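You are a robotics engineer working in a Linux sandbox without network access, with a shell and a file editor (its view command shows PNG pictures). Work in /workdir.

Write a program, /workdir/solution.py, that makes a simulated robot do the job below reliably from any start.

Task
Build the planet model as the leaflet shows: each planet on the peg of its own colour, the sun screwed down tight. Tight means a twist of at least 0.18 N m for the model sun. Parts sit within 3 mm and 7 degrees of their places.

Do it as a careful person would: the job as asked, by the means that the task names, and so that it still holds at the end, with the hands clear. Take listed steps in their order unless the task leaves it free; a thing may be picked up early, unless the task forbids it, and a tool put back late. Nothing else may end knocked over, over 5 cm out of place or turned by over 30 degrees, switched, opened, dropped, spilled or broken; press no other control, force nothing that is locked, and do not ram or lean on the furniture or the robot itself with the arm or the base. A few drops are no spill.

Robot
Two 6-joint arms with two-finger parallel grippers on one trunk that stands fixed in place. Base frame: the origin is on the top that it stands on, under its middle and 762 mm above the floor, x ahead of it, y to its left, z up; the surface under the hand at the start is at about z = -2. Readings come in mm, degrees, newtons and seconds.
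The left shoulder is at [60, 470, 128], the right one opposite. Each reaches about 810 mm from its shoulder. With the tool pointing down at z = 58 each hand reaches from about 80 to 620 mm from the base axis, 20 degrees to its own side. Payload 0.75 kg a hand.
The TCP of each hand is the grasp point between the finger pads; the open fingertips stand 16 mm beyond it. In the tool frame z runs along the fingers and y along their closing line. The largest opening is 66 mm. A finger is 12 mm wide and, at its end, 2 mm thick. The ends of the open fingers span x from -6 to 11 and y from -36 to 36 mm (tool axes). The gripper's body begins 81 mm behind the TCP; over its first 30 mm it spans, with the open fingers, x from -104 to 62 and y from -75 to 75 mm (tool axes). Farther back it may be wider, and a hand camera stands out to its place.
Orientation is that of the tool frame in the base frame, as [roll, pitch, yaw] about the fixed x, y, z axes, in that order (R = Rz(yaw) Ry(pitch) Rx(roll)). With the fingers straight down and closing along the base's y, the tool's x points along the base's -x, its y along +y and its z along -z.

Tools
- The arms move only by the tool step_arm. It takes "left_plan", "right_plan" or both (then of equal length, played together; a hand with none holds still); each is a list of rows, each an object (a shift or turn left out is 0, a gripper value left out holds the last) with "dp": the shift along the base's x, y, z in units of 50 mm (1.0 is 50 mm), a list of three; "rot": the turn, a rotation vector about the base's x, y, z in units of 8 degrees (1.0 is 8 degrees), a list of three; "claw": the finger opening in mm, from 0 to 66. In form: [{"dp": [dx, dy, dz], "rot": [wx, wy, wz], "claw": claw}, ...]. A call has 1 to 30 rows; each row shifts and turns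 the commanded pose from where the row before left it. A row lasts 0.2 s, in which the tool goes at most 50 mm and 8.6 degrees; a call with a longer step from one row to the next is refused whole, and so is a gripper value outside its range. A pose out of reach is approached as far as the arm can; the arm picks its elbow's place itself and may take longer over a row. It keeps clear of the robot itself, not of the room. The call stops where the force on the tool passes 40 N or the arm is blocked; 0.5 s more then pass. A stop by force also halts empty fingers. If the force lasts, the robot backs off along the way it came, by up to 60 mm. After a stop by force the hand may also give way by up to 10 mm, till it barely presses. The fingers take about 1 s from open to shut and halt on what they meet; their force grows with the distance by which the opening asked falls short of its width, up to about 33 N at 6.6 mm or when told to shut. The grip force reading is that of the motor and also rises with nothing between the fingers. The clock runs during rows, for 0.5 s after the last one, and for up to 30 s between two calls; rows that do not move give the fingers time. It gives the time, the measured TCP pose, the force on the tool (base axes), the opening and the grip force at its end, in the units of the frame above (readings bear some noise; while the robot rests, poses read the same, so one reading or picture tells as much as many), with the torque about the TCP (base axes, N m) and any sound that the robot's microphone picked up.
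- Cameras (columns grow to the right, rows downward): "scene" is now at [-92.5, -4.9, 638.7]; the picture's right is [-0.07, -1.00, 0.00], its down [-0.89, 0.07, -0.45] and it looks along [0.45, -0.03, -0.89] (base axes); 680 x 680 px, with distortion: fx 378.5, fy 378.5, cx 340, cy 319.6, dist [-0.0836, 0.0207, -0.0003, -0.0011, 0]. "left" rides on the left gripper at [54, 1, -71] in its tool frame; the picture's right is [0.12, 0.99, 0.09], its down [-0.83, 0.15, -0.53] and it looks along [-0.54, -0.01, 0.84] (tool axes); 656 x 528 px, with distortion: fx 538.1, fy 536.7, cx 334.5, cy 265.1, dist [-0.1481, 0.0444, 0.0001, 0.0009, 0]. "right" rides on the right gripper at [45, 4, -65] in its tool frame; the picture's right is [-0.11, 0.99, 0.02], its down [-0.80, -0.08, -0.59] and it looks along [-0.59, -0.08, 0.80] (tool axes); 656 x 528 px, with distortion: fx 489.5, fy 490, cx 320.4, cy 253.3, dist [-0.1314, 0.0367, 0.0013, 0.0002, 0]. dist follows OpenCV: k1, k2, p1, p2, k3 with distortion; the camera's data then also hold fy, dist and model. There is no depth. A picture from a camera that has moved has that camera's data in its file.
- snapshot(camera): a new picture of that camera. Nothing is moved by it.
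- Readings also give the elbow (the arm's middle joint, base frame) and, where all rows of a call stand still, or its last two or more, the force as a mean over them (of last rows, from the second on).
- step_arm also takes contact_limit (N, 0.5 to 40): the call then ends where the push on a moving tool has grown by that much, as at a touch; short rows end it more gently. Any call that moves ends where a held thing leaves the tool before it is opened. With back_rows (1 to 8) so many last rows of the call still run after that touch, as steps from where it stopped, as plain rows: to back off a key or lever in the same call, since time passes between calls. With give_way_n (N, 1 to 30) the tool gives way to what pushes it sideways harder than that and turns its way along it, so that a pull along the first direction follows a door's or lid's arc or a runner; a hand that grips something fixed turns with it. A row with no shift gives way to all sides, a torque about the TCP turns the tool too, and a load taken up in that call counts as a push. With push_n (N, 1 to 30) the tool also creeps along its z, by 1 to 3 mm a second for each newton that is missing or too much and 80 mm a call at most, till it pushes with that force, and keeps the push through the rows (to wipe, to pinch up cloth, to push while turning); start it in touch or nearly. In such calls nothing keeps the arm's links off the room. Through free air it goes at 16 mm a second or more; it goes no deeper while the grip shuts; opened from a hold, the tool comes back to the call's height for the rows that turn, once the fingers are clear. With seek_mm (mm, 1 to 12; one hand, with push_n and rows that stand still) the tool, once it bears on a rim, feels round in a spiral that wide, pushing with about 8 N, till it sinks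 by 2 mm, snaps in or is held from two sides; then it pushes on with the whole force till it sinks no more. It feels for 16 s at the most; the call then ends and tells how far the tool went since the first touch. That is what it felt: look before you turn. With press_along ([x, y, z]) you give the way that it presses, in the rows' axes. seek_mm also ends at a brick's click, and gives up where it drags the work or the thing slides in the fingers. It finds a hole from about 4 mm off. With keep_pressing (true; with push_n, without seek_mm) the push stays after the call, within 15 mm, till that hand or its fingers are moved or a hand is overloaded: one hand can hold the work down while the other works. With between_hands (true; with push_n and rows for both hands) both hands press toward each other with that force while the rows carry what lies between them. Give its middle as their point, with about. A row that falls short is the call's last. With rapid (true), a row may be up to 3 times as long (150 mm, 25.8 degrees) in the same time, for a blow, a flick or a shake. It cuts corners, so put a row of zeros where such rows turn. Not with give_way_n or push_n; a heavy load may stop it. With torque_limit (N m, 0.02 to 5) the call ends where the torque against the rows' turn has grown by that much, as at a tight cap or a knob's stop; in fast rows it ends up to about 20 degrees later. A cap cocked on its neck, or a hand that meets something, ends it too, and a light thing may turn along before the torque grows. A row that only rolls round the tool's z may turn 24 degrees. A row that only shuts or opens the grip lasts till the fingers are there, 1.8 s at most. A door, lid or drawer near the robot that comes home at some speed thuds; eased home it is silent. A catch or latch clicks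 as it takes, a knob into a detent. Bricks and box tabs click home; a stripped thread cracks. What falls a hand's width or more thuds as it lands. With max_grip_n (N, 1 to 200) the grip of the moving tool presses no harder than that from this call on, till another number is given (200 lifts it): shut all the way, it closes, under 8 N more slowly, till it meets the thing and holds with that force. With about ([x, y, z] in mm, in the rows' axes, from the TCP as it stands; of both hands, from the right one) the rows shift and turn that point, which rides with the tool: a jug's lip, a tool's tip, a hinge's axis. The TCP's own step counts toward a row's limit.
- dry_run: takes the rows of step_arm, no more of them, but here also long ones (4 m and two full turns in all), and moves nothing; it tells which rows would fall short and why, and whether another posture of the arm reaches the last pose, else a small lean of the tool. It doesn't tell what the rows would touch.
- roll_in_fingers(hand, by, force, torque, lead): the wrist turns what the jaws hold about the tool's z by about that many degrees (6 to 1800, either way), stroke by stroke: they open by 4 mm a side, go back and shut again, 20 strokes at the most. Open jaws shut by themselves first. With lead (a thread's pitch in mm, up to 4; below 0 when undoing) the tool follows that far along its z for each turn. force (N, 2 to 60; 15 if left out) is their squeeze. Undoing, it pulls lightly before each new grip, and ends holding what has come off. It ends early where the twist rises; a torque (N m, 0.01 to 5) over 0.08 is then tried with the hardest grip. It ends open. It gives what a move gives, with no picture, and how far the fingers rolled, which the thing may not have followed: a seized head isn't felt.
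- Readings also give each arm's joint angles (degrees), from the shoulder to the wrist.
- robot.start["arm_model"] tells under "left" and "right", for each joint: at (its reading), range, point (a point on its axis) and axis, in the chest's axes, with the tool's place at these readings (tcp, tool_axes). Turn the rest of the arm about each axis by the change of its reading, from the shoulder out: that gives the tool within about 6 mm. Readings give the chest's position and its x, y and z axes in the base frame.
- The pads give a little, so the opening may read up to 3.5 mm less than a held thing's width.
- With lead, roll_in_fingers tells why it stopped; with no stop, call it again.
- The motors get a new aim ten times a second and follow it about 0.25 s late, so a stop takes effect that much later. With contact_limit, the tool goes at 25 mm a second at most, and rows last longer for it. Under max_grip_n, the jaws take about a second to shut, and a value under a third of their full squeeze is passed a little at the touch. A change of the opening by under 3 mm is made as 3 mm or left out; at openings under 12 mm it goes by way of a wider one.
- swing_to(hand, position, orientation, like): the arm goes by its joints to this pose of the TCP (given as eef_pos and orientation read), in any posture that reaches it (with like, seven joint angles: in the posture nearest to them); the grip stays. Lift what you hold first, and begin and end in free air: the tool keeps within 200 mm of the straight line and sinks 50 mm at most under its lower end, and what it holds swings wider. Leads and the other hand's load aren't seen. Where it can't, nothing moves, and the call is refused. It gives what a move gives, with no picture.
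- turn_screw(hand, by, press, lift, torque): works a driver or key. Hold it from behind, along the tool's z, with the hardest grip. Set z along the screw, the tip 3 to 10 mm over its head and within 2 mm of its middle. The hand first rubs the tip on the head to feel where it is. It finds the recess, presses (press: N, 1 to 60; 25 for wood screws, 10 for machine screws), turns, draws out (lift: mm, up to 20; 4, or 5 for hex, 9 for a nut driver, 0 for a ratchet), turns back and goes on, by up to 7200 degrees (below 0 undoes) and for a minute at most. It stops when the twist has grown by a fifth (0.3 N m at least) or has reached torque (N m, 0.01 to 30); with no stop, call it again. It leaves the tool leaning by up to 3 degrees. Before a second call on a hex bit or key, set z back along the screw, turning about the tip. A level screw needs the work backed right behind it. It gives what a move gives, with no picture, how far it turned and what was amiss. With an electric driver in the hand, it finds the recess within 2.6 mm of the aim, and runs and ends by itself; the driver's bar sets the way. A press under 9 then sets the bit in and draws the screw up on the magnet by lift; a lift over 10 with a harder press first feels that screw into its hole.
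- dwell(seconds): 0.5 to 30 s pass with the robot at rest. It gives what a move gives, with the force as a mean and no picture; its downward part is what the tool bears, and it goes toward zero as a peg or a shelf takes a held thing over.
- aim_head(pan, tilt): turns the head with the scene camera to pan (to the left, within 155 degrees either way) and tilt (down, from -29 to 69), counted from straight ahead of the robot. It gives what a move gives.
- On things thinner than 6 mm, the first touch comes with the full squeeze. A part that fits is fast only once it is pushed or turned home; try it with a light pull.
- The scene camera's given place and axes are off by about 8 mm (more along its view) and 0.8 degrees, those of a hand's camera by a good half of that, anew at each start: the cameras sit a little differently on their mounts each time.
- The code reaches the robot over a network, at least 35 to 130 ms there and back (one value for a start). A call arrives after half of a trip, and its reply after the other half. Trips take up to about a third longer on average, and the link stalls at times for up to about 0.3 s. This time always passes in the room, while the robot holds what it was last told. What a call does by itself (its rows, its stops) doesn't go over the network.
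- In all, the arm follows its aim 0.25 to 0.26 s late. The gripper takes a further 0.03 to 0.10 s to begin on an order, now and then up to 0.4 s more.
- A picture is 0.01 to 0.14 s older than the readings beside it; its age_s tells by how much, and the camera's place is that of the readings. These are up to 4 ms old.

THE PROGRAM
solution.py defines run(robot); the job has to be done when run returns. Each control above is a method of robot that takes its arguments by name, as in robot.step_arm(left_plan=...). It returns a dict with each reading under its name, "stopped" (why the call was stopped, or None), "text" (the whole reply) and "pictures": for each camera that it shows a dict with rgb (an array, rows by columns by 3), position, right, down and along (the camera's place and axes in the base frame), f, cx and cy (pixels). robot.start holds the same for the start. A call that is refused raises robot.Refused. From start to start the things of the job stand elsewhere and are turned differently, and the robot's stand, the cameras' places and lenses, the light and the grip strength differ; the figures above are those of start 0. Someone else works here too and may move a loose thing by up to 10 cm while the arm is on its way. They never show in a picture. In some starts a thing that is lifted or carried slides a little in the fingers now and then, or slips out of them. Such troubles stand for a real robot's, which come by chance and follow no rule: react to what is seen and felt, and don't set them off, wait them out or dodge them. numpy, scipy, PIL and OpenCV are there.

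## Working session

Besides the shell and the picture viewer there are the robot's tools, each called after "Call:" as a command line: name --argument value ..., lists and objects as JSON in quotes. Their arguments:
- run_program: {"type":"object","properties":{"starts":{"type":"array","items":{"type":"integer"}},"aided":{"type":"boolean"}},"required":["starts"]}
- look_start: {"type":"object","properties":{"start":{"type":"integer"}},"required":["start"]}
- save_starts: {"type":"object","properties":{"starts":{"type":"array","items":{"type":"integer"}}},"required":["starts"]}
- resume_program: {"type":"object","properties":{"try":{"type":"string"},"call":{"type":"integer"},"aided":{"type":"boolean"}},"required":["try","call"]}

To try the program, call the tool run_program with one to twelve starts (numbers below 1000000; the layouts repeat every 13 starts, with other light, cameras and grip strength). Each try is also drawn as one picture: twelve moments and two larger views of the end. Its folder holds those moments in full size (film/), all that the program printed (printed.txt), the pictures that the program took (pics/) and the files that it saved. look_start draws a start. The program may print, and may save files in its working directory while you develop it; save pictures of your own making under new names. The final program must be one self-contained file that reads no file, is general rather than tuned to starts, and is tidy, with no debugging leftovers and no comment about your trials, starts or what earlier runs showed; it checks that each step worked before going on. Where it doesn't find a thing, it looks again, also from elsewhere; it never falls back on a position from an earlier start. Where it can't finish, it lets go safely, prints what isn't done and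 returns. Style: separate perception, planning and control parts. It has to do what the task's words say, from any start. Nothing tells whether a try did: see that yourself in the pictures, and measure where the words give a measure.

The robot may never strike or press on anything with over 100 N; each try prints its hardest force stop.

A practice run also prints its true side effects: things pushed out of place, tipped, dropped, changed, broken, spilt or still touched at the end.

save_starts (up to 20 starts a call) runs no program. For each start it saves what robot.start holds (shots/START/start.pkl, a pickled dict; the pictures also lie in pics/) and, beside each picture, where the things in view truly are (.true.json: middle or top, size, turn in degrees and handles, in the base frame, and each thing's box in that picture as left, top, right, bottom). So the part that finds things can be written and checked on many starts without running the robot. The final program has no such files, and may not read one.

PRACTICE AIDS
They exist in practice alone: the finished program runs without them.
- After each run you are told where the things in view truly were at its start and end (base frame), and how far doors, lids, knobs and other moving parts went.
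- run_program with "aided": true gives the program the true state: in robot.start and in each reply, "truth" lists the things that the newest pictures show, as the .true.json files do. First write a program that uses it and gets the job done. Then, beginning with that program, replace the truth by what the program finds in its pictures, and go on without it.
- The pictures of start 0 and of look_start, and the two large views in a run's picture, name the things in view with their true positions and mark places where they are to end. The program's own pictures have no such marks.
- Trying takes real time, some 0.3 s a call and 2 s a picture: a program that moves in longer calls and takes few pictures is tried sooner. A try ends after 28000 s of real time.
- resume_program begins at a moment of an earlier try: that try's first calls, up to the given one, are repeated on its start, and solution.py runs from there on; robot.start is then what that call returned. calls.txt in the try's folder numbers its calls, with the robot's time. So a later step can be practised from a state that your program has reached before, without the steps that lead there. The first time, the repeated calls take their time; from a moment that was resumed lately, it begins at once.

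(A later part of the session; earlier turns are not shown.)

View /tmp/a.png

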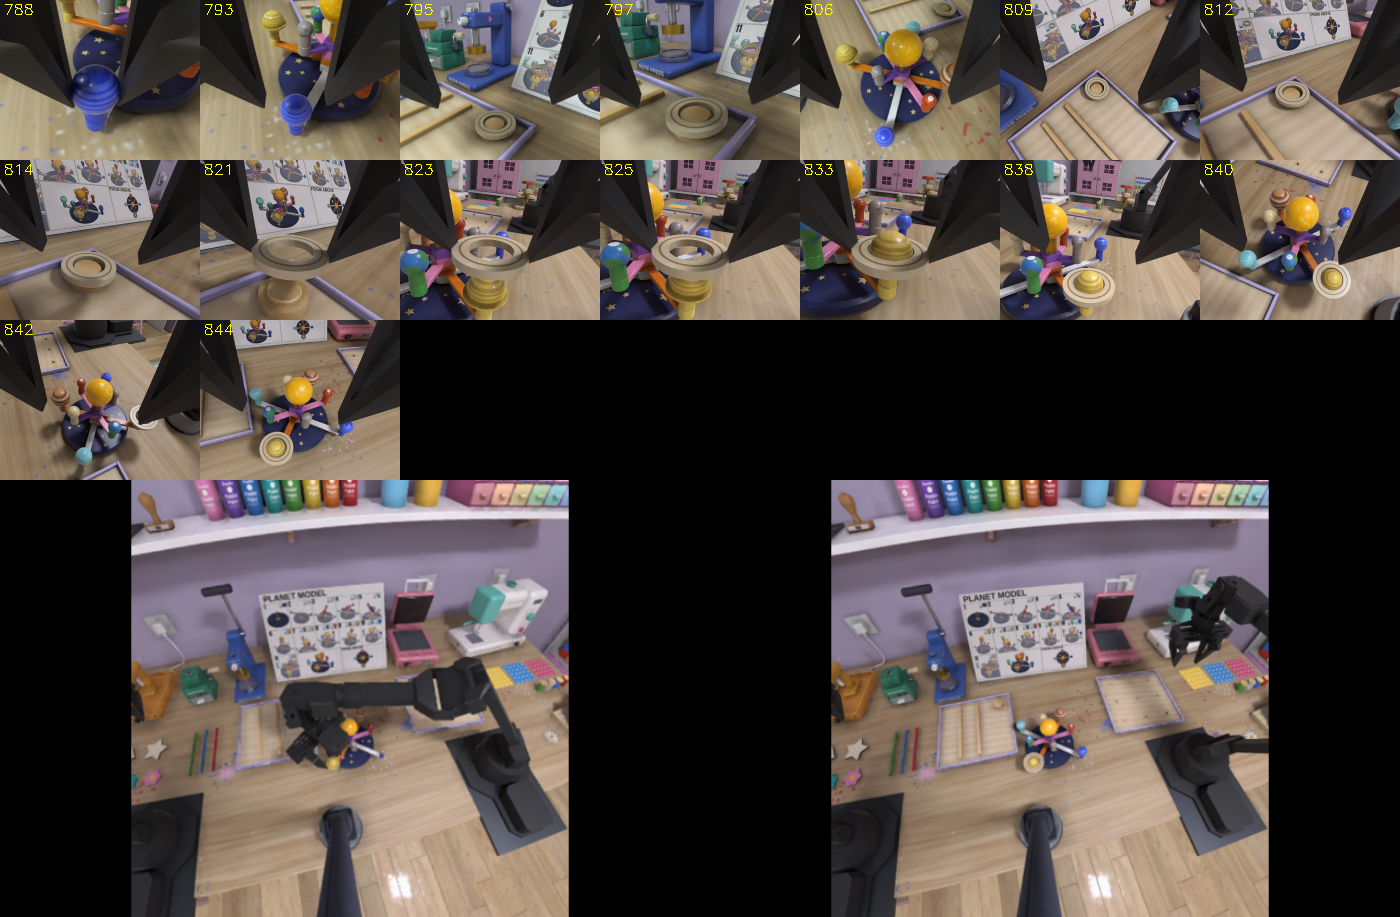

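Call:
run_program --starts '[312,400,401,402,403,404,405,406,407,410,411,412]' --aided false

```text
start 312: the program ran to its end; ended at 1065 s after 583 calls; force stops 0; side effects: none; picture: runs/041_start312/film.png
truly, at the start (base frame, mm): star base middle [290.0, -23.0, 39.0], turned -55.0 degrees; white orbit arm middle [214.0, 232.0, 22.0], turned 89.0 degrees; orange orbit arm middle [264.0, 261.0, 22.0], turned -86.0 degrees; pink orbit arm middle [311.0, 263.0, 22.0], turned 89.0 degrees; purple orbit arm middle [381.0, 286.0, 22.0], turned 90.0 degrees; planet mercury middle [186.0, -267.0, 18.0], turned 18.0 degrees; planet venus middle [280.0, -408.0, 20.0], turned -91.0 degrees; planet earth middle [222.0, -388.0, 20.0], turned -110.0 degrees; planet mars middle [342.0, -284.0, 19.0], turned -68.0 degrees; planet jupiter middle [288.0, -314.0, 27.0], turned 134.0 degrees; planet saturn middle [189.0, -333.0, 24.0], turned 173.0 degrees; planet uranus middle [272.0, -227.0, 23.0], turned 22.0 degrees; planet neptune middle [339.0, -209.0, 22.0], turned 119.0 degrees; planet ring middle [377.0, 175.0, 16.0], turned -79.0 degrees; model sun middle [365.0, -386.0, 38.0], turned 50.0 degrees; leaflet middle [585.0, 9.0, 131.0], turned -89.0 degrees
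truly, at the end (base frame, mm): star base middle [251.0, -1.0, 39.0], turned -115.0 degrees; white orbit arm middle [249.0, -5.0, 31.0], turned -117.0 degrees; orange orbit arm middle [244.0, 3.0, 43.0], turned 153.0 degrees; pink orbit arm middle [253.0, -6.0, 55.0], turned -71.0 degrees; purple orbit arm middle [255.0, 1.0, 66.0], turned 24.0 degrees; planet mercury middle [215.0, -16.0, 82.0], turned 11.0 degrees; planet venus middle [296.0, 20.0, 84.0], turned 52.0 degrees; planet earth middle [233.0, 52.0, 72.0], turned -75.0 degrees; planet mars middle [273.0, -64.0, 71.0], turned -49.0 degrees; planet jupiter middle [318.0, -35.0, 68.0], turned 137.0 degrees; planet saturn middle [170.0, 41.0, 64.0], turned 90.0 degrees; planet uranus middle [293.0, 82.0, 51.0], turned -6.0 degrees; planet neptune middle [204.0, -92.0, 51.0], turned 123.0 degrees; planet ring middle [171.0, 41.0, 70.0], turned 137.0 degrees; model sun middle [251.0, -1.0, 102.0], turned 149.0 degrees; blunt pencil middle [276.0, 449.0, 2.0], turned 92.0 degrees
The sun is tight at 0.41 N m.
The planet model is built.

start 400: the program ran to its end; ended at 1126 s after 640 calls; force stops 0; side effects: none; picture: runs/041_start400/film.png
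truly, at the start (base frame, mm): star base middle [331.0, -76.0, 31.0], turned -117.0 degrees; white orbit arm middle [234.0, 205.0, 17.0], turned 93.0 degrees; orange orbit arm middle [288.0, 227.0, 17.0], turned -81.0 degrees; pink orbit arm middle [353.0, 217.0, 17.0], turned -80.0 degrees; purple orbit arm middle [402.0, 239.0, 17.0], turned 93.0 degrees; planet mercury middle [244.0, -458.0, 11.0], turned -78.0 degrees; planet venus middle [322.0, -415.0, 12.0], turned -150.0 degrees; planet earth middle [318.0, -297.0, 13.0], turned -68.0 degrees; planet mars middle [383.0, -331.0, 12.0], turned 38.0 degrees; planet jupiter middle [329.0, -374.0, 20.0], turned 78.0 degrees; planet saturn middle [257.0, -366.0, 17.0], turned 36.0 degrees; planet uranus middle [223.0, -326.0, 15.0], turned 34.0 degrees; planet neptune middle [387.0, -268.0, 15.0], turned 97.0 degrees; planet ring middle [409.0, 127.0, 11.0], turned -78.0 degrees; model sun middle [387.0, -399.0, 30.0], turned -52.0 degrees; crank sharpener middle [533.0, 428.0, 53.0], turned -83.0 degrees
truly, at the end (base frame, mm): star base middle [207.0, -29.0, 31.0], turned -120.0 degrees; white orbit arm middle [205.0, -33.0, 23.0], turned -121.0 degrees; orange orbit arm middle [201.0, -25.0, 35.0], turned 149.0 degrees; pink orbit arm middle [208.0, -34.0, 46.0], turned -75.0 degrees; purple orbit arm middle [212.0, -27.0, 57.0], turned 14.0 degrees; planet mercury middle [170.0, -38.0, 72.0], turned -82.0 degrees; planet venus middle [253.0, -17.0, 74.0], turned -16.0 degrees; planet earth middle [194.0, 23.0, 63.0], turned -116.0 degrees; planet mars middle [224.0, -91.0, 62.0], turned 69.0 degrees; planet jupiter middle [269.0, -66.0, 59.0], turned 122.0 degrees; planet saturn middle [133.0, 16.0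, 55.0], turned 140.0 degrees; planet uranus middle [253.0, 48.0, 43.0], turned 77.0 degrees; planet neptune middle [156.0, -113.0, 42.0], turned 171.0 degrees; planet ring middle [133.0, 16.0, 61.0], turned -96.0 degrees; model sun middle [207.0, -29.0, 91.0], turned -159.0 degrees; blunt pencil middle [296.0, 425.0, -4.0], turned 93.0 degrees
The sun is tight at 0.37 N m.
The planet model is built.

start 401: the program ran to its end; ended at 1134 s after 625 calls; force stops 0; side effects: none; picture: runs/041_start401/film.png
truly, at the start (base frame, mm): star base middle [350.0, -88.0, 31.0], turned -97.0 degrees; white orbit arm middle [241.0, 149.0, 15.0], turned 99.0 degrees; orange orbit arm middle [297.0, 183.0, 15.0], turned 96.0 degrees; pink orbit arm middle [367.0, 174.0, 15.0], turned 85.0 degrees; purple orbit arm middle [418.0, 180.0, 15.0], turned -107.0 degrees; planet mercury middle [405.0, -318.0, 11.0], turned 13.0 degrees; planet venus middle [244.0, -272.0, 12.0], turned -96.0 degrees; planet earth middle [357.0, -393.0, 13.0], turned -121.0 degrees; planet mars middle [291.0, -405.0, 12.0], turned 32.0 degrees; planet jupiter middle [358.0, -327.0, 20.0], turned -135.0 degrees; planet saturn middle [260.0, -355.0, 17.0], turned 166.0 degrees; planet uranus middle [421.0, -235.0, 15.0], turned 115.0 degrees; planet neptune middle [332.0, -270.0, 15.0], turned 89.0 degrees; planet ring middle [406.0, 76.0, 9.0], turned 76.0 degrees; model sun middle [433.0, -378.0, 30.0], turned 93.0 degrees; crank sharpener middle [552.0, 398.0, 56.0], turned -86.0 degrees
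truly, at the end (base frame, mm): star base middle [230.0, -61.0, 31.0], turned -127.0 degrees; white orbit arm middle [227.0, -65.0, 24.0], turned -129.0 degrees; orange orbit arm middle [224.0, -56.0, 35.0], turned 143.0 degrees; pink orbit arm middle [231.0, -67.0, 47.0], turned -82.0 degrees; purple orbit arm middle [235.0, -60.0, 59.0], turned 7.0 degrees; planet mercury middle [192.0, -65.0, 74.0], turned 20.0 degrees; planet venus middle [279.0, -55.0, 76.0], turned -74.0 degrees; planet earth middle [223.0, -7.0, 64.0], turned -157.0 degrees; planet mars middle [240.0, -126.0, 63.0], turned -167.0 degrees; planet jupiter middle [289.0, -106.0, 60.0], turned -112.0 degrees; planet saturn middle [159.0, -7.0, 57.0], turned -96.0 degrees; planet uranus middle [288.0, 11.0, 44.0], turned 136.0 degrees; planet neptune middle [167.0, -140.0, 43.0], turned 126.0 degrees; planet ring middle [160.0, -7.0, 62.0], turned 159.0 degrees; model sun middle [230.0, -61.0, 94.0], turned -63.0 degrees; blunt pencil middle [316.0, 406.0, -5.0], turned 90.0 degrees
truly, parts that move: motif dial turns from 0 (shut) to 70 (open) degrees: 70 at the start, 70 to 70 on the way, 70 at the end; bead heat press switch slides from 0 (shut) to 14 (open) mm: 0 at the start, 0 to 0 on the way, 0 at the end
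The sun is tight at 0.35 N m.
Trying again: the mars has swung between the fingers.
The planet model is built.

start 402: the program ran to its end; ended at 1319 s after 635 calls; force stops 0; side effects: none; picture: runs/041_start402/film.png
truly, at the start (base frame, mm): star base middle [367.0, -35.0, 37.0], turned -110.0 degrees; white orbit arm middle [264.0, 198.0, 20.0], turned 78.0 degrees; orange orbit arm middle [315.0, 220.0, 20.0], turned -102.0 degrees; pink orbit arm middle [363.0, 235.0, 20.0], turned -98.0 degrees; purple orbit arm middle [414.0, 256.0, 20.0], turned 78.0 degrees; planet mercury middle [257.0, -278.0, 16.0], turned -66.0 degrees; planet venus middle [339.0, -247.0, 18.0], turned 102.0 degrees; planet earth middle [396.0, -341.0, 19.0], turned -78.0 degrees; planet mars middle [337.0, -393.0, 17.0], turned -14.0 degrees; planet jupiter middle [335.0, -344.0, 26.0], turned -153.0 degrees; planet saturn middle [251.0, -341.0, 22.0], turned -158.0 degrees; planet uranus middle [421.0, -245.0, 21.0], turned 43.0 degrees; planet neptune middle [263.0, -426.0, 21.0], turned 16.0 degrees; planet ring middle [421.0, 126.0, 15.0], turned 71.0 degrees; model sun middle [425.0, -390.0, 36.0], turned 79.0 degrees; parts tray middle [344.0, -336.0, 4.0], turned -90.0 degrees
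truly, at the end (base frame, mm): star base middle [236.0, -23.0, 37.0], turned -128.0 degrees; white orbit arm middle [233.0, -26.0, 29.0], turned -131.0 degrees; orange orbit arm middle [230.0, -18.0, 40.0], turned 140.0 degrees; pink orbit arm middle [236.0, -28.0, 52.0], turned -86.0 degrees; purple orbit arm middle [241.0, -22.0, 63.0], turned 4.0 degrees; planet mercury middle [198.0, -25.0, 78.0], turned -77.0 degrees; planet venus middle [283.0, -20.0, 80.0], turned -164.0 degrees; planet earth middle [233.0, 30.0, 69.0], turned -90.0 degrees; planet mars middle [240.0, -87.0, 68.0], turned 50.0 degrees; planet jupiter middle [292.0, -69.0, 65.0], turned -118.0 degrees; planet saturn middle [169.0, 33.0, 61.0], turned -62.0 degrees; planet uranus middle [294.0, 45.0, 49.0], turned 32.0 degrees; planet neptune middle [172.0, -97.0, 48.0], turned 36.0 degrees; planet ring middle [170.0, 33.0, 67.0], turned 32.0 degrees; model sun middle [236.0, -23.0, 97.0], turned 159.0 degrees; blunt pencil middle [321.0, 427.0, 2.0], turned 91.0 degrees
truly, parts that move: motif dial turns from 0 (shut) to 70 (open) degrees: 70 at the start, 70 to 70 on the way, 70 at the end; bead heat press switch slides from 0 (shut) to 14 (open) mm: 0 at the start, 0 to 0 on the way, 0 at the end
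The sun is tight at 0.40 N m.
The planet model is built.

start 403: the program ran to its end; ended at 1107 s after 604 calls; force stops 0; side effects: none; picture: runs/041_start403/film.png
truly, at the start (base frame, mm): star base middle [290.0, -23.0, 39.0], turned -55.0 degrees; white orbit arm middle [214.0, 232.0, 22.0], turned 89.0 degrees; orange orbit arm middle [264.0, 261.0, 22.0], turned -86.0 degrees; pink orbit arm middle [311.0, 263.0, 22.0], turned 89.0 degrees; purple orbit arm middle [381.0, 286.0, 22.0], turned 90.0 degrees; planet mercury middle [186.0, -267.0, 18.0], turned 18.0 degrees; planet venus middle [280.0, -408.0, 20.0], turned -91.0 degrees; planet earth middle [222.0, -388.0, 20.0], turned -110.0 degrees; planet mars middle [342.0, -284.0, 19.0], turned -68.0 degrees; planet jupiter middle [288.0, -314.0, 27.0], turned 134.0 degrees; planet saturn middle [189.0, -333.0, 24.0], turned 173.0 degrees; planet uranus middle [272.0, -227.0, 23.0], turned 22.0 degrees; planet neptune middle [339.0, -209.0, 22.0], turned 119.0 degrees; planet ring middle [377.0, 175.0, 16.0], turned -79.0 degrees; model sun middle [365.0, -386.0, 38.0], turned 50.0 degrees; leaflet middle [585.0, 9.0, 131.0], turned -89.0 degrees
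truly, at the end (base frame, mm): star base middle [242.0, 1.0, 39.0], turned -121.0 degrees; white orbit arm middle [239.0, -3.0, 31.0], turned -122.0 degrees; orange orbit arm middle [235.0, 5.0, 43.0], turned 150.0 degrees; pink orbit arm middle [243.0, -5.0, 55.0], turned -75.0 degrees; purple orbit arm middle [247.0, 2.0, 66.0], turned 12.0 degrees; planet mercury middle [203.0, -8.0, 82.0], turned -1.0 degrees; planet venus middle [290.0, 11.0, 84.0], turned -51.0 degrees; planet earth middle [227.0, 54.0, 72.0], turned -20.0 degrees; planet mars middle [259.0, -64.0, 71.0], turned -53.0 degrees; planet jupiter middle [306.0, -37.0, 68.0], turned 162.0 degrees; planet saturn middle [164.0, 47.0, 64.0], turned 69.0 degrees; planet uranus middle [292.0, 79.0, 51.0], turned -12.0 degrees; planet neptune middle [187.0, -86.0, 51.0], turned 101.0 degrees; planet ring middle [164.0, 46.0, 70.0], turned -133.0 degrees; model sun middle [242.0, 1.0, 102.0], turned 150.0 degrees; blunt pencil middle [276.0, 449.0, 2.0], turned 92.0 degrees
The sun is tight at 0.33 N m.
The planet model is built.

start 404: the program ran to its end; ended at 1092 s after 607 calls; force stops 0; side effects: none; picture: runs/041_start404/film.png
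truly, at the start (base frame, mm): star base middle [294.0, -115.0, 37.0], turned -69.0 degrees; white orbit arm middle [262.0, 175.0, 21.0], turned 88.0 degrees; orange orbit arm middle [315.0, 172.0, 21.0], turned 86.0 degrees; pink orbit arm middle [375.0, 194.0, 21.0], turned 88.0 degrees; purple orbit arm middle [427.0, 177.0, 21.0], turned -119.0 degrees; planet mercury middle [304.0, -469.0, 16.0], turned 134.0 degrees; planet venus middle [208.0, -336.0, 18.0], turned 96.0 degrees; planet earth middle [366.0, -417.0, 18.0], turned 69.0 degrees; planet mars middle [219.0, -480.0, 17.0], turned 72.0 degrees; planet jupiter middle [295.0, -393.0, 26.0], turned -122.0 degrees; planet saturn middle [227.0, -393.0, 22.0], turned 45.0 degrees; planet uranus middle [367.0, -311.0, 21.0], turned 152.0 degrees; planet neptune middle [285.0, -351.0, 20.0], turned -175.0 degrees; planet ring middle [427.0, 83.0, 15.0], turned 82.0 degrees; model sun middle [361.0, -477.0, 36.0], turned 119.0 degrees; wooden star middle [398.0, 526.0, 0.0], turned 142.0 degrees
truly, at the end (base frame, mm): star base middle [244.0, -43.0, 37.0], turned -127.0 degrees; white orbit arm middle [241.0, -47.0, 29.0], turned -129.0 degrees; orange orbit arm middle [238.0, -38.0, 41.0], turned 140.0 degrees; pink orbit arm middle [245.0, -49.0, 52.0], turned -84.0 degrees; purple orbit arm middle [249.0, -43.0, 64.0], turned 5.0 degrees; planet mercury middle [206.0, -46.0, 79.0], turned 155.0 degrees; planet venus middle [292.0, -39.0, 81.0], turned 117.0 degrees; planet earth middle [238.0, 11.0, 70.0], turned 92.0 degrees; planet mars middle [252.0, -109.0, 68.0], turned 135.0 degrees; planet jupiter middle [301.0, -90.0, 65.0], turned -130.0 degrees; planet saturn middle [176.0, 14.0, 62.0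], turned 6.0 degrees; planet uranus middle [302.0, 28.0, 49.0], turned 144.0 degrees; planet neptune middle [180.0, -121.0, 48.0], turned -138.0 degrees; planet ring middle [176.0, 14.0, 67.0], turned 73.0 degrees; model sun middle [244.0, -43.0, 99.0], turned -9.0 degrees; parts tray middle [302.0, -410.0, 3.0], turned -88.0 degrees
truly, parts that move: motif dial turns from 0 (shut) to 70 (open) degrees: 70 at the start, 70 to 70 on the way, 70 at the end; bead heat press switch slides from 0 (shut) to 14 (open) mm: 0 at the start, 0 to 0 on the way, 0 at the end
The sun is tight at 0.37 N m.
Trying again: the mars is not as it was.
The planet model is built.

start 405: the program ran to its end; ended at 974 s after 558 calls; force stops 0; side effects: none; picture: runs/041_start405/film.png
truly, at the start (base frame, mm): star base middle [292.0, -87.0, 33.0], turned -71.0 degrees; white orbit arm middle [232.0, 183.0, 18.0], turned 84.0 degrees; orange orbit arm middle [293.0, 179.0, 18.0], turned 101.0 degrees; pink orbit arm middle [333.0, 193.0, 18.0], turned 105.0 degrees; purple orbit arm middle [396.0, 193.0, 18.0], turned 124.0 degrees; planet mercury middle [250.0, -290.0, 12.0], turned -122.0 degrees; planet venus middle [366.0, -375.0, 14.0], turned -177.0 degrees; planet earth middle [328.0, -267.0, 14.0], turned 7.0 degrees; planet mars middle [326.0, -422.0, 13.0], turned 93.0 degrees; planet jupiter middle [299.0, -366.0, 22.0], turned 32.0 degrees; planet saturn middle [226.0, -353.0, 18.0], turned 123.0 degrees; planet uranus middle [398.0, -258.0, 17.0], turned -37.0 degrees; planet neptune middle [259.0, -440.0, 16.0], turned -91.0 degrees; planet ring middle [370.0, 93.0, 12.0], turned -73.0 degrees; model sun middle [381.0, -444.0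, 32.0], turned 88.0 degrees; parts tray middle [313.0, -356.0, -1.0], turned -90.0 degrees
truly, at the end (base frame, mm): star base middle [227.0, -23.0, 33.0], turned -128.0 degrees; white orbit arm middle [224.0, -27.0, 25.0], turned -131.0 degrees; orange orbit arm middle [222.0, -18.0, 36.0], turned 139.0 degrees; pink orbit arm middle [228.0, -29.0, 48.0], turned -85.0 degrees; purple orbit arm middle [232.0, -23.0, 59.0], turned 4.0 degrees; planet mercury middle [189.0, -26.0, 74.0], turned -132.0 degrees; planet venus middle [275.0, -20.0, 76.0], turned -67.0 degrees; planet earth middle [223.0, 31.0, 65.0], turned -34.0 degrees; planet mars middle [233.0, -88.0, 64.0], turned 143.0 degrees; planet jupiter middle [283.0, -70.0, 61.0], turned 67.0 degrees; planet saturn middle [160.0, 35.0, 57.0], turned -128.0 degrees; planet uranus middle [286.0, 45.0, 45.0], turned 26.0 degrees; planet neptune middle [162.0, -99.0, 44.0], turned -27.0 degrees; planet ring middle [159.0, 34.0, 63.0], turned -97.0 degrees; model sun middle [227.0, -23.0, 94.0], turned 30.0 degrees; blunt pencil middle [323.0, 402.0, -3.0], turned 89.0 degrees
truly, parts that move: motif dial turns from 0 (shut) to 70 (open) degrees: 0 at the start, 0 to 0 on the way, 0 at the end; bead heat press switch slides from 0 (shut) to 14 (open) mm: 0 at the start, 0 to 0 on the way, 0 at the end
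The sun is tight at 0.36 N m.
The planet model is built.

start 406: the program ran to its end; ended at 1047 s after 618 calls; force stops 0; side effects: none; picture: runs/041_start406/film.png
truly, at the start (base frame, mm): star base middle [355.0, -3.0, 39.0], turned -80.0 degrees; white orbit arm middle [210.0, 218.0, 23.0], turned 89.0 degrees; orange orbit arm middle [261.0, 219.0, 23.0], turned -77.0 degrees; pink orbit arm middle [311.0, 263.0, 23.0], turned 101.0 degrees; purple orbit arm middle [384.0, 239.0, 23.0], turned -96.0 degrees; planet mercury middle [283.0, -261.0, 18.0], turned -111.0 degrees; planet venus middle [284.0, -419.0, 20.0], turned -66.0 degrees; planet earth middle [381.0, -389.0, 20.0], turned 149.0 degrees; planet mars middle [445.0, -308.0, 19.0], turned 92.0 degrees; planet jupiter middle [355.0, -341.0, 28.0], turned -167.0 degrees; planet saturn middle [303.0, -319.0, 24.0], turned -179.0 degrees; planet uranus middle [435.0, -270.0, 23.0], turned -7.0 degrees; planet neptune middle [386.0, -255.0, 22.0], turned -52.0 degrees; planet ring middle [376.0, 146.0, 17.0], turned 85.0 degrees; model sun middle [474.0, -380.0, 38.0], turned 64.0 degrees; crank sharpener crank middle [494.0, 418.0, 89.0], turned to 0.0 degrees (shut 0.0, open 360.0)
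truly, at the end (base frame, mm): star base middle [223.0, -5.0, 39.0], turned -129.0 degrees; white orbit arm middle [219.0, -9.0, 31.0], turned -131.0 degrees; orange orbit arm middle [217.0, 0.0, 42.0], turned 139.0 degrees; pink orbit arm middle [223.0, -11.0, 54.0], turned -86.0 degrees; purple orbit arm middle [227.0, -5.0, 65.0], turned 5.0 degrees; planet mercury middle [184.0, -9.0, 80.0], turned -120.0 degrees; planet venus middle [271.0, -1.0, 82.0], turned 73.0 degrees; planet earth middle [219.0, 48.0, 71.0], turned -147.0 degrees; planet mars middle [227.0, -71.0, 70.0], turned 66.0 degrees; planet jupiter middle [277.0, -54.0, 67.0], turned -134.0 degrees; planet saturn middle [156.0, 53.0, 64.0], turned -127.0 degrees; planet uranus middle [282.0, 63.0, 51.0], turned 57.0 degrees; planet neptune middle [157.0, -80.0, 50.0], turned -2.0 degrees; planet ring middle [155.0, 52.0, 69.0], turned 163.0 degrees; model sun middle [223.0, -5.0, 100.0], turned 70.0 degrees; blunt pencil middle [243.0, 457.0, 3.0], turned 99.0 degrees
truly, parts that move: crank sharpener crank turns from 0 (shut) to 360 (open) degrees: 0 at the start, 0 to 0 on the way, 0 at the end; motif dial turns from 0 (shut) to 70 (open) degrees: 0 at the start, 0 to 0 on the way, 0 at the end; bead heat press switch slides from 0 (shut) to 14 (open) mm: 0 at the start, 0 to 0 on the way, 0 at the end
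The sun is tight at 0.36 N m.
The planet model is built.

start 407: the program ran to its end; ended at 1074 s after 591 calls; force stops 0; side effects: none; picture: runs/041_start407/film.png
truly, at the start (base frame, mm): star base middle [312.0, -92.0, 39.0], turned -102.0 degrees; white orbit arm middle [265.0, 150.0, 22.0], turned 93.0 degrees; orange orbit arm middle [312.0, 163.0, 22.0], turned -86.0 degrees; pink orbit arm middle [360.0, 158.0, 22.0], turned 97.0 degrees; purple orbit arm middle [407.0, 171.0, 22.0], turned 119.0 degrees; planet mercury middle [267.0, -334.0, 18.0], turned 19.0 degrees; planet venus middle [398.0, -398.0, 20.0], turned 90.0 degrees; planet earth middle [258.0, -475.0, 20.0], turned 16.0 degrees; planet mars middle [340.0, -478.0, 19.0], turned -93.0 degrees; planet jupiter middle [339.0, -384.0, 28.0], turned 3.0 degrees; planet saturn middle [272.0, -397.0, 24.0], turned 24.0 degrees; planet uranus middle [405.0, -352.0, 23.0], turned 161.0 degrees; planet neptune middle [352.0, -320.0, 22.0], turned -123.0 degrees; planet ring middle [410.0, 70.0, 16.0], turned 79.0 degrees; model sun middle [409.0, -460.0, 38.0], turned 24.0 degrees; crank sharpener middle [540.0, 407.0, 56.0], turned -84.0 degrees
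truly, at the end (base frame, mm): star base middle [219.0, -57.0, 39.0], turned -132.0 degrees; white orbit arm middle [216.0, -60.0, 31.0], turned -134.0 degrees; orange orbit arm middle [213.0, -51.0, 43.0], turned 137.0 degrees; pink orbit arm middle [219.0, -63.0, 54.0], turned -89.0 degrees; purple orbit arm middle [224.0, -56.0, 66.0], turned 2.0 degrees; planet mercury middle [180.0, -58.0, 81.0], turned 7.0 degrees; planet venus middle [268.0, -54.0, 83.0], turned -162.0 degrees; planet earth middle [218.0, -2.0, 72.0], turned -12.0 degrees; planet mars middle [221.0, -124.0, 71.0], turned -30.0 degrees; planet jupiter middle [274.0, -107.0, 68.0], turned 117.0 degrees; planet saturn middle [153.0, 5.0, 64.0], turned 57.0 degrees; planet uranus middle [283.0, 9.0, 51.0], turned 176.0 degrees; planet neptune middle [148.0, -130.0, 51.0], turned -106.0 degrees; planet ring middle [154.0, 5.0, 70.0], turned 120.0 degrees; model sun middle [219.0, -57.0, 102.0], turned 45.0 degrees; blunt pencil middle [303.0, 413.0, 2.0], turned 92.0 degrees
truly, parts that move: motif dial turns from 0 (shut) to 70 (open) degrees: 0 at the start, 0 to 0 on the way, 0 at the end; bead heat press switch slides from 0 (shut) to 14 (open) mm: 0 at the start, 0 to 0 on the way, 0 at the end
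The sun is tight at 0.32 N m.
Trying again: stopped in row 11 (right hand): the held thing left the tool; the commanded pose is now the measured one.
The planet model is built.

start 410: the program ran to its end; ended at 1042 s after 600 calls; force stops 0; side effects: none; picture: runs/041_start410/film.png
truly, at the start (base frame, mm): star base middle [289.0, -9.0, 38.0], turned -71.0 degrees; white orbit arm middle [211.0, 214.0, 22.0], turned 100.0 degrees; orange orbit arm middle [271.0, 239.0, 22.0], turned -79.0 degrees; pink orbit arm middle [314.0, 254.0, 22.0], turned -83.0 degrees; purple orbit arm middle [363.0, 268.0, 22.0], turned -84.0 degrees; planet mercury middle [279.0, -318.0, 17.0], turned -14.0 degrees; planet venus middle [301.0, -467.0, 19.0], turned -160.0 degrees; planet earth middle [369.0, -444.0, 19.0], turned -106.0 degrees; planet mars middle [431.0, -319.0, 18.0], turned -24.0 degrees; planet jupiter middle [341.0, -356.0, 27.0], turned -21.0 degrees; planet saturn middle [284.0, -373.0, 23.0], turned 122.0 degrees; planet uranus middle [399.0, -270.0, 22.0], turned 123.0 degrees; planet neptune middle [324.0, -300.0, 21.0], turned -6.0 degrees; planet ring middle [384.0, 159.0, 16.0], turned 87.0 degrees; model sun middle [434.0, -408.0, 37.0], turned -17.0 degrees; motif dial middle [462.0, 308.0, 139.0], turned to 0.0 degrees (shut 0.0, open 70.0)
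truly, at the end (base frame, mm): star base middle [191.0, -7.0, 38.0], turned -141.0 degrees; white orbit arm middle [187.0, -10.0, 30.0], turned -143.0 degrees; orange orbit arm middle [186.0, -1.0, 42.0], turned 127.0 degrees; pink orbit arm middle [190.0, -13.0, 54.0], turned -99.0 degrees; purple orbit arm middle [196.0, -8.0, 66.0], turned -8.0 degrees; planet mercury middle [152.0, -2.0, 81.0], turned -36.0 degrees; planet venus middle [240.0, -14.0, 83.0], turned -33.0 degrees; planet earth middle [200.0, 48.0, 72.0], turned -145.0 degrees; planet mars middle [180.0, -75.0, 71.0], turned -3.0 degrees; planet jupiter middle [237.0, -68.0, 68.0], turned 16.0 degrees; planet saturn middle [136.0, 66.0, 64.0], turned 129.0 degrees; planet uranus middle [267.0, 49.0, 51.0], turned 160.0 degrees; planet neptune middle [108.0, -69.0, 50.0], turned 46.0 degrees; planet ring middle [137.0, 66.0, 70.0], turned -145.0 degrees; model sun middle [191.0, -7.0, 102.0], turned 136.0 degrees; blunt pencil middle [256.0, 427.0, 1.0], turned 97.0 degrees
truly, parts that move: motif dial turns from 0 (shut) to 70 (open) degrees: 0 at the start, 0 to 0 on the way, 0 at the end; bead heat press switch slides from 0 (shut) to 14 (open) mm: 0 at the start, 0 to 0 on the way, 0 at the end
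The sun is tight at 0.42 N m.
The planet model is built.

start 411: the program ran to its end; ended at 954 s after 551 calls; force stops 0; side effects: none; picture: runs/041_start411/film.png
truly, at the start (base frame, mm): star base middle [347.0, -97.0, 36.0], turned -65.0 degrees; white orbit arm middle [244.0, 176.0, 20.0], turned 101.0 degrees; orange orbit arm middle [296.0, 210.0, 20.0], turned 87.0 degrees; pink orbit arm middle [360.0, 225.0, 20.0], turned -100.0 degrees; purple orbit arm middle [416.0, 216.0, 20.0], turned 83.0 degrees; planet mercury middle [265.0, -490.0, 16.0], turned -136.0 degrees; planet venus middle [329.0, -445.0, 17.0], turned 25.0 degrees; planet earth middle [369.0, -265.0, 18.0], turned -161.0 degrees; planet mars middle [411.0, -360.0, 17.0], turned -164.0 degrees; planet jupiter middle [342.0, -368.0, 25.0], turned 67.0 degrees; planet saturn middle [265.0, -398.0, 22.0], turned 150.0 degrees; planet uranus middle [281.0, -326.0, 20.0], turned 61.0 degrees; planet neptune middle [209.0, -347.0, 20.0], turned -144.0 degrees; planet ring middle [413.0, 117.0, 15.0], turned -74.0 degrees; model sun middle [395.0, -414.0, 35.0], turned -168.0 degrees; crank sharpener middle [527.0, 419.0, 61.0], turned -82.0 degrees
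truly, at the end (base frame, mm): star base middle [233.0, -33.0, 36.0], turned -127.0 degrees; white orbit arm middle [230.0, -37.0, 29.0], turned -129.0 degrees; orange orbit arm middle [227.0, -29.0, 40.0], turned 141.0 degrees; pink orbit arm middle [234.0, -39.0, 52.0], turned -84.0 degrees; purple orbit arm middle [238.0, -33.0, 63.0], turned 6.0 degrees; planet mercury middle [195.0, -38.0, 78.0], turned -173.0 degrees; planet venus middle [281.0, -28.0, 80.0], turned 166.0 degrees; planet earth middle [228.0, 20.0, 69.0], turned 69.0 degrees; planet mars middle [240.0, -99.0, 68.0], turned -127.0 degrees; planet jupiter middle [290.0, -79.0, 65.0], turned 104.0 degrees; planet saturn middle [164.0, 22.0, 61.0], turned 142.0 degrees; planet uranus middle [290.0, 37.0, 48.0], turned 98.0 degrees; planet neptune middle [171.0, -112.0, 48.0], turned -106.0 degrees; planet ring middle [164.0, 22.0, 67.0], turned 7.0 degrees; model sun middle [233.0, -33.0, 98.0], turned 8.0 degrees; blunt pencil middle [291.0, 413.0, 1.0], turned 94.0 degrees
truly, parts that move: bead heat press switch slides from 0 (shut) to 14 (open) mm: 0 at the start, 0 to 0 on the way, 0 at the end; motif dial turns from 0 (shut) to 70 (open) degrees: 70 at the start, 70 to 70 on the way, 70 at the end
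The sun is tight at 0.36 N m.
The planet model is built.

start 412: the program ran to its end; ended at 992 s after 558 calls; force stops 0; side effects: none; picture: runs/041_start412/film.png
truly, at the start (base frame, mm): star base middle [334.0, -37.0, 36.0], turned -87.0 degrees; white orbit arm middle [245.0, 210.0, 19.0], turned 100.0 degrees; orange orbit arm middle [296.0, 230.0, 19.0], turned -80.0 degrees; pink orbit arm middle [349.0, 265.0, 19.0], turned -79.0 degrees; purple orbit arm middle [410.0, 263.0, 19.0], turned 114.0 degrees; planet mercury middle [415.0, -331.0, 15.0], turned 45.0 degrees; planet venus middle [303.0, -417.0, 17.0], turned -82.0 degrees; planet earth middle [345.0, -279.0, 18.0], turned -61.0 degrees; planet mars middle [260.0, -280.0, 16.0], turned -57.0 degrees; planet jupiter middle [335.0, -345.0, 25.0], turned -143.0 degrees; planet saturn middle [274.0, -358.0, 22.0], turned -80.0 degrees; planet uranus middle [356.0, -393.0, 20.0], turned 32.0 degrees; planet neptune middle [401.0, -278.0, 20.0], turned 129.0 degrees; planet ring middle [418.0, 157.0, 13.0], turned -77.0 degrees; model sun middle [425.0, -437.0, 35.0], turned -110.0 degrees; crank sharpener middle [516.0, 459.0, 61.0], turned -80.0 degrees
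truly, at the end (base frame, mm): star base middle [244.0, -11.0, 36.0], turned -138.0 degrees; white orbit arm middle [240.0, -15.0, 29.0], turned -140.0 degrees; orange orbit arm middle [239.0, -6.0, 40.0], turned 131.0 degrees; pink orbit arm middle [243.0, -17.0, 52.0], turned -94.0 degrees; purple orbit arm middle [249.0, -11.0, 64.0], turned -2.0 degrees; planet mercury middle [205.0, -10.0, 79.0], turned 102.0 degrees; planet venus middle [292.0, -13.0, 81.0], turned 50.0 degrees; planet earth middle [247.0, 43.0, 70.0], turned -125.0 degrees; planet mars middle [239.0, -78.0, 68.0], turned -45.0 degrees; planet jupiter middle [292.0, -67.0, 65.0], turned -102.0 degrees; planet saturn middle [185.0, 56.0, 62.0], turned -9.0 degrees; planet uranus middle [314.0, 48.0, 49.0], turned 87.0 degrees; planet neptune middle [166.0, -76.0, 48.0], turned 139.0 degrees; planet ring middle [185.0, 56.0, 67.0], turned 25.0 degrees; model sun middle [244.0, -11.0, 99.0], turned -74.0 degrees; blunt pencil middle [280.0, 443.0, 0.0], turned 96.0 degrees
truly, parts that move: motif dial turns from 0 (shut) to 70 (open) degrees: 0 at the start, 0 to 0 on the way, 0 at the end
The sun is tight at 0.33 N m.
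The planet model is built.
```

```bash
cd /workdir && md5sum solution.py dev/release_040.py && python -c "import ast;ast.parse(open('solution.py').read());print('parses')" && wc -l solution.py && grep -nE "open\(|np\.load|imread|imwrite|pickle|truth" solution.py | head
```

```text
c3f7fe4997a8ad8132833200fc15fccb  solution.py
c3f7fe4997a8ad8132833200fc15fccb  dev/release_040.py
parses
2470 solution.py
```

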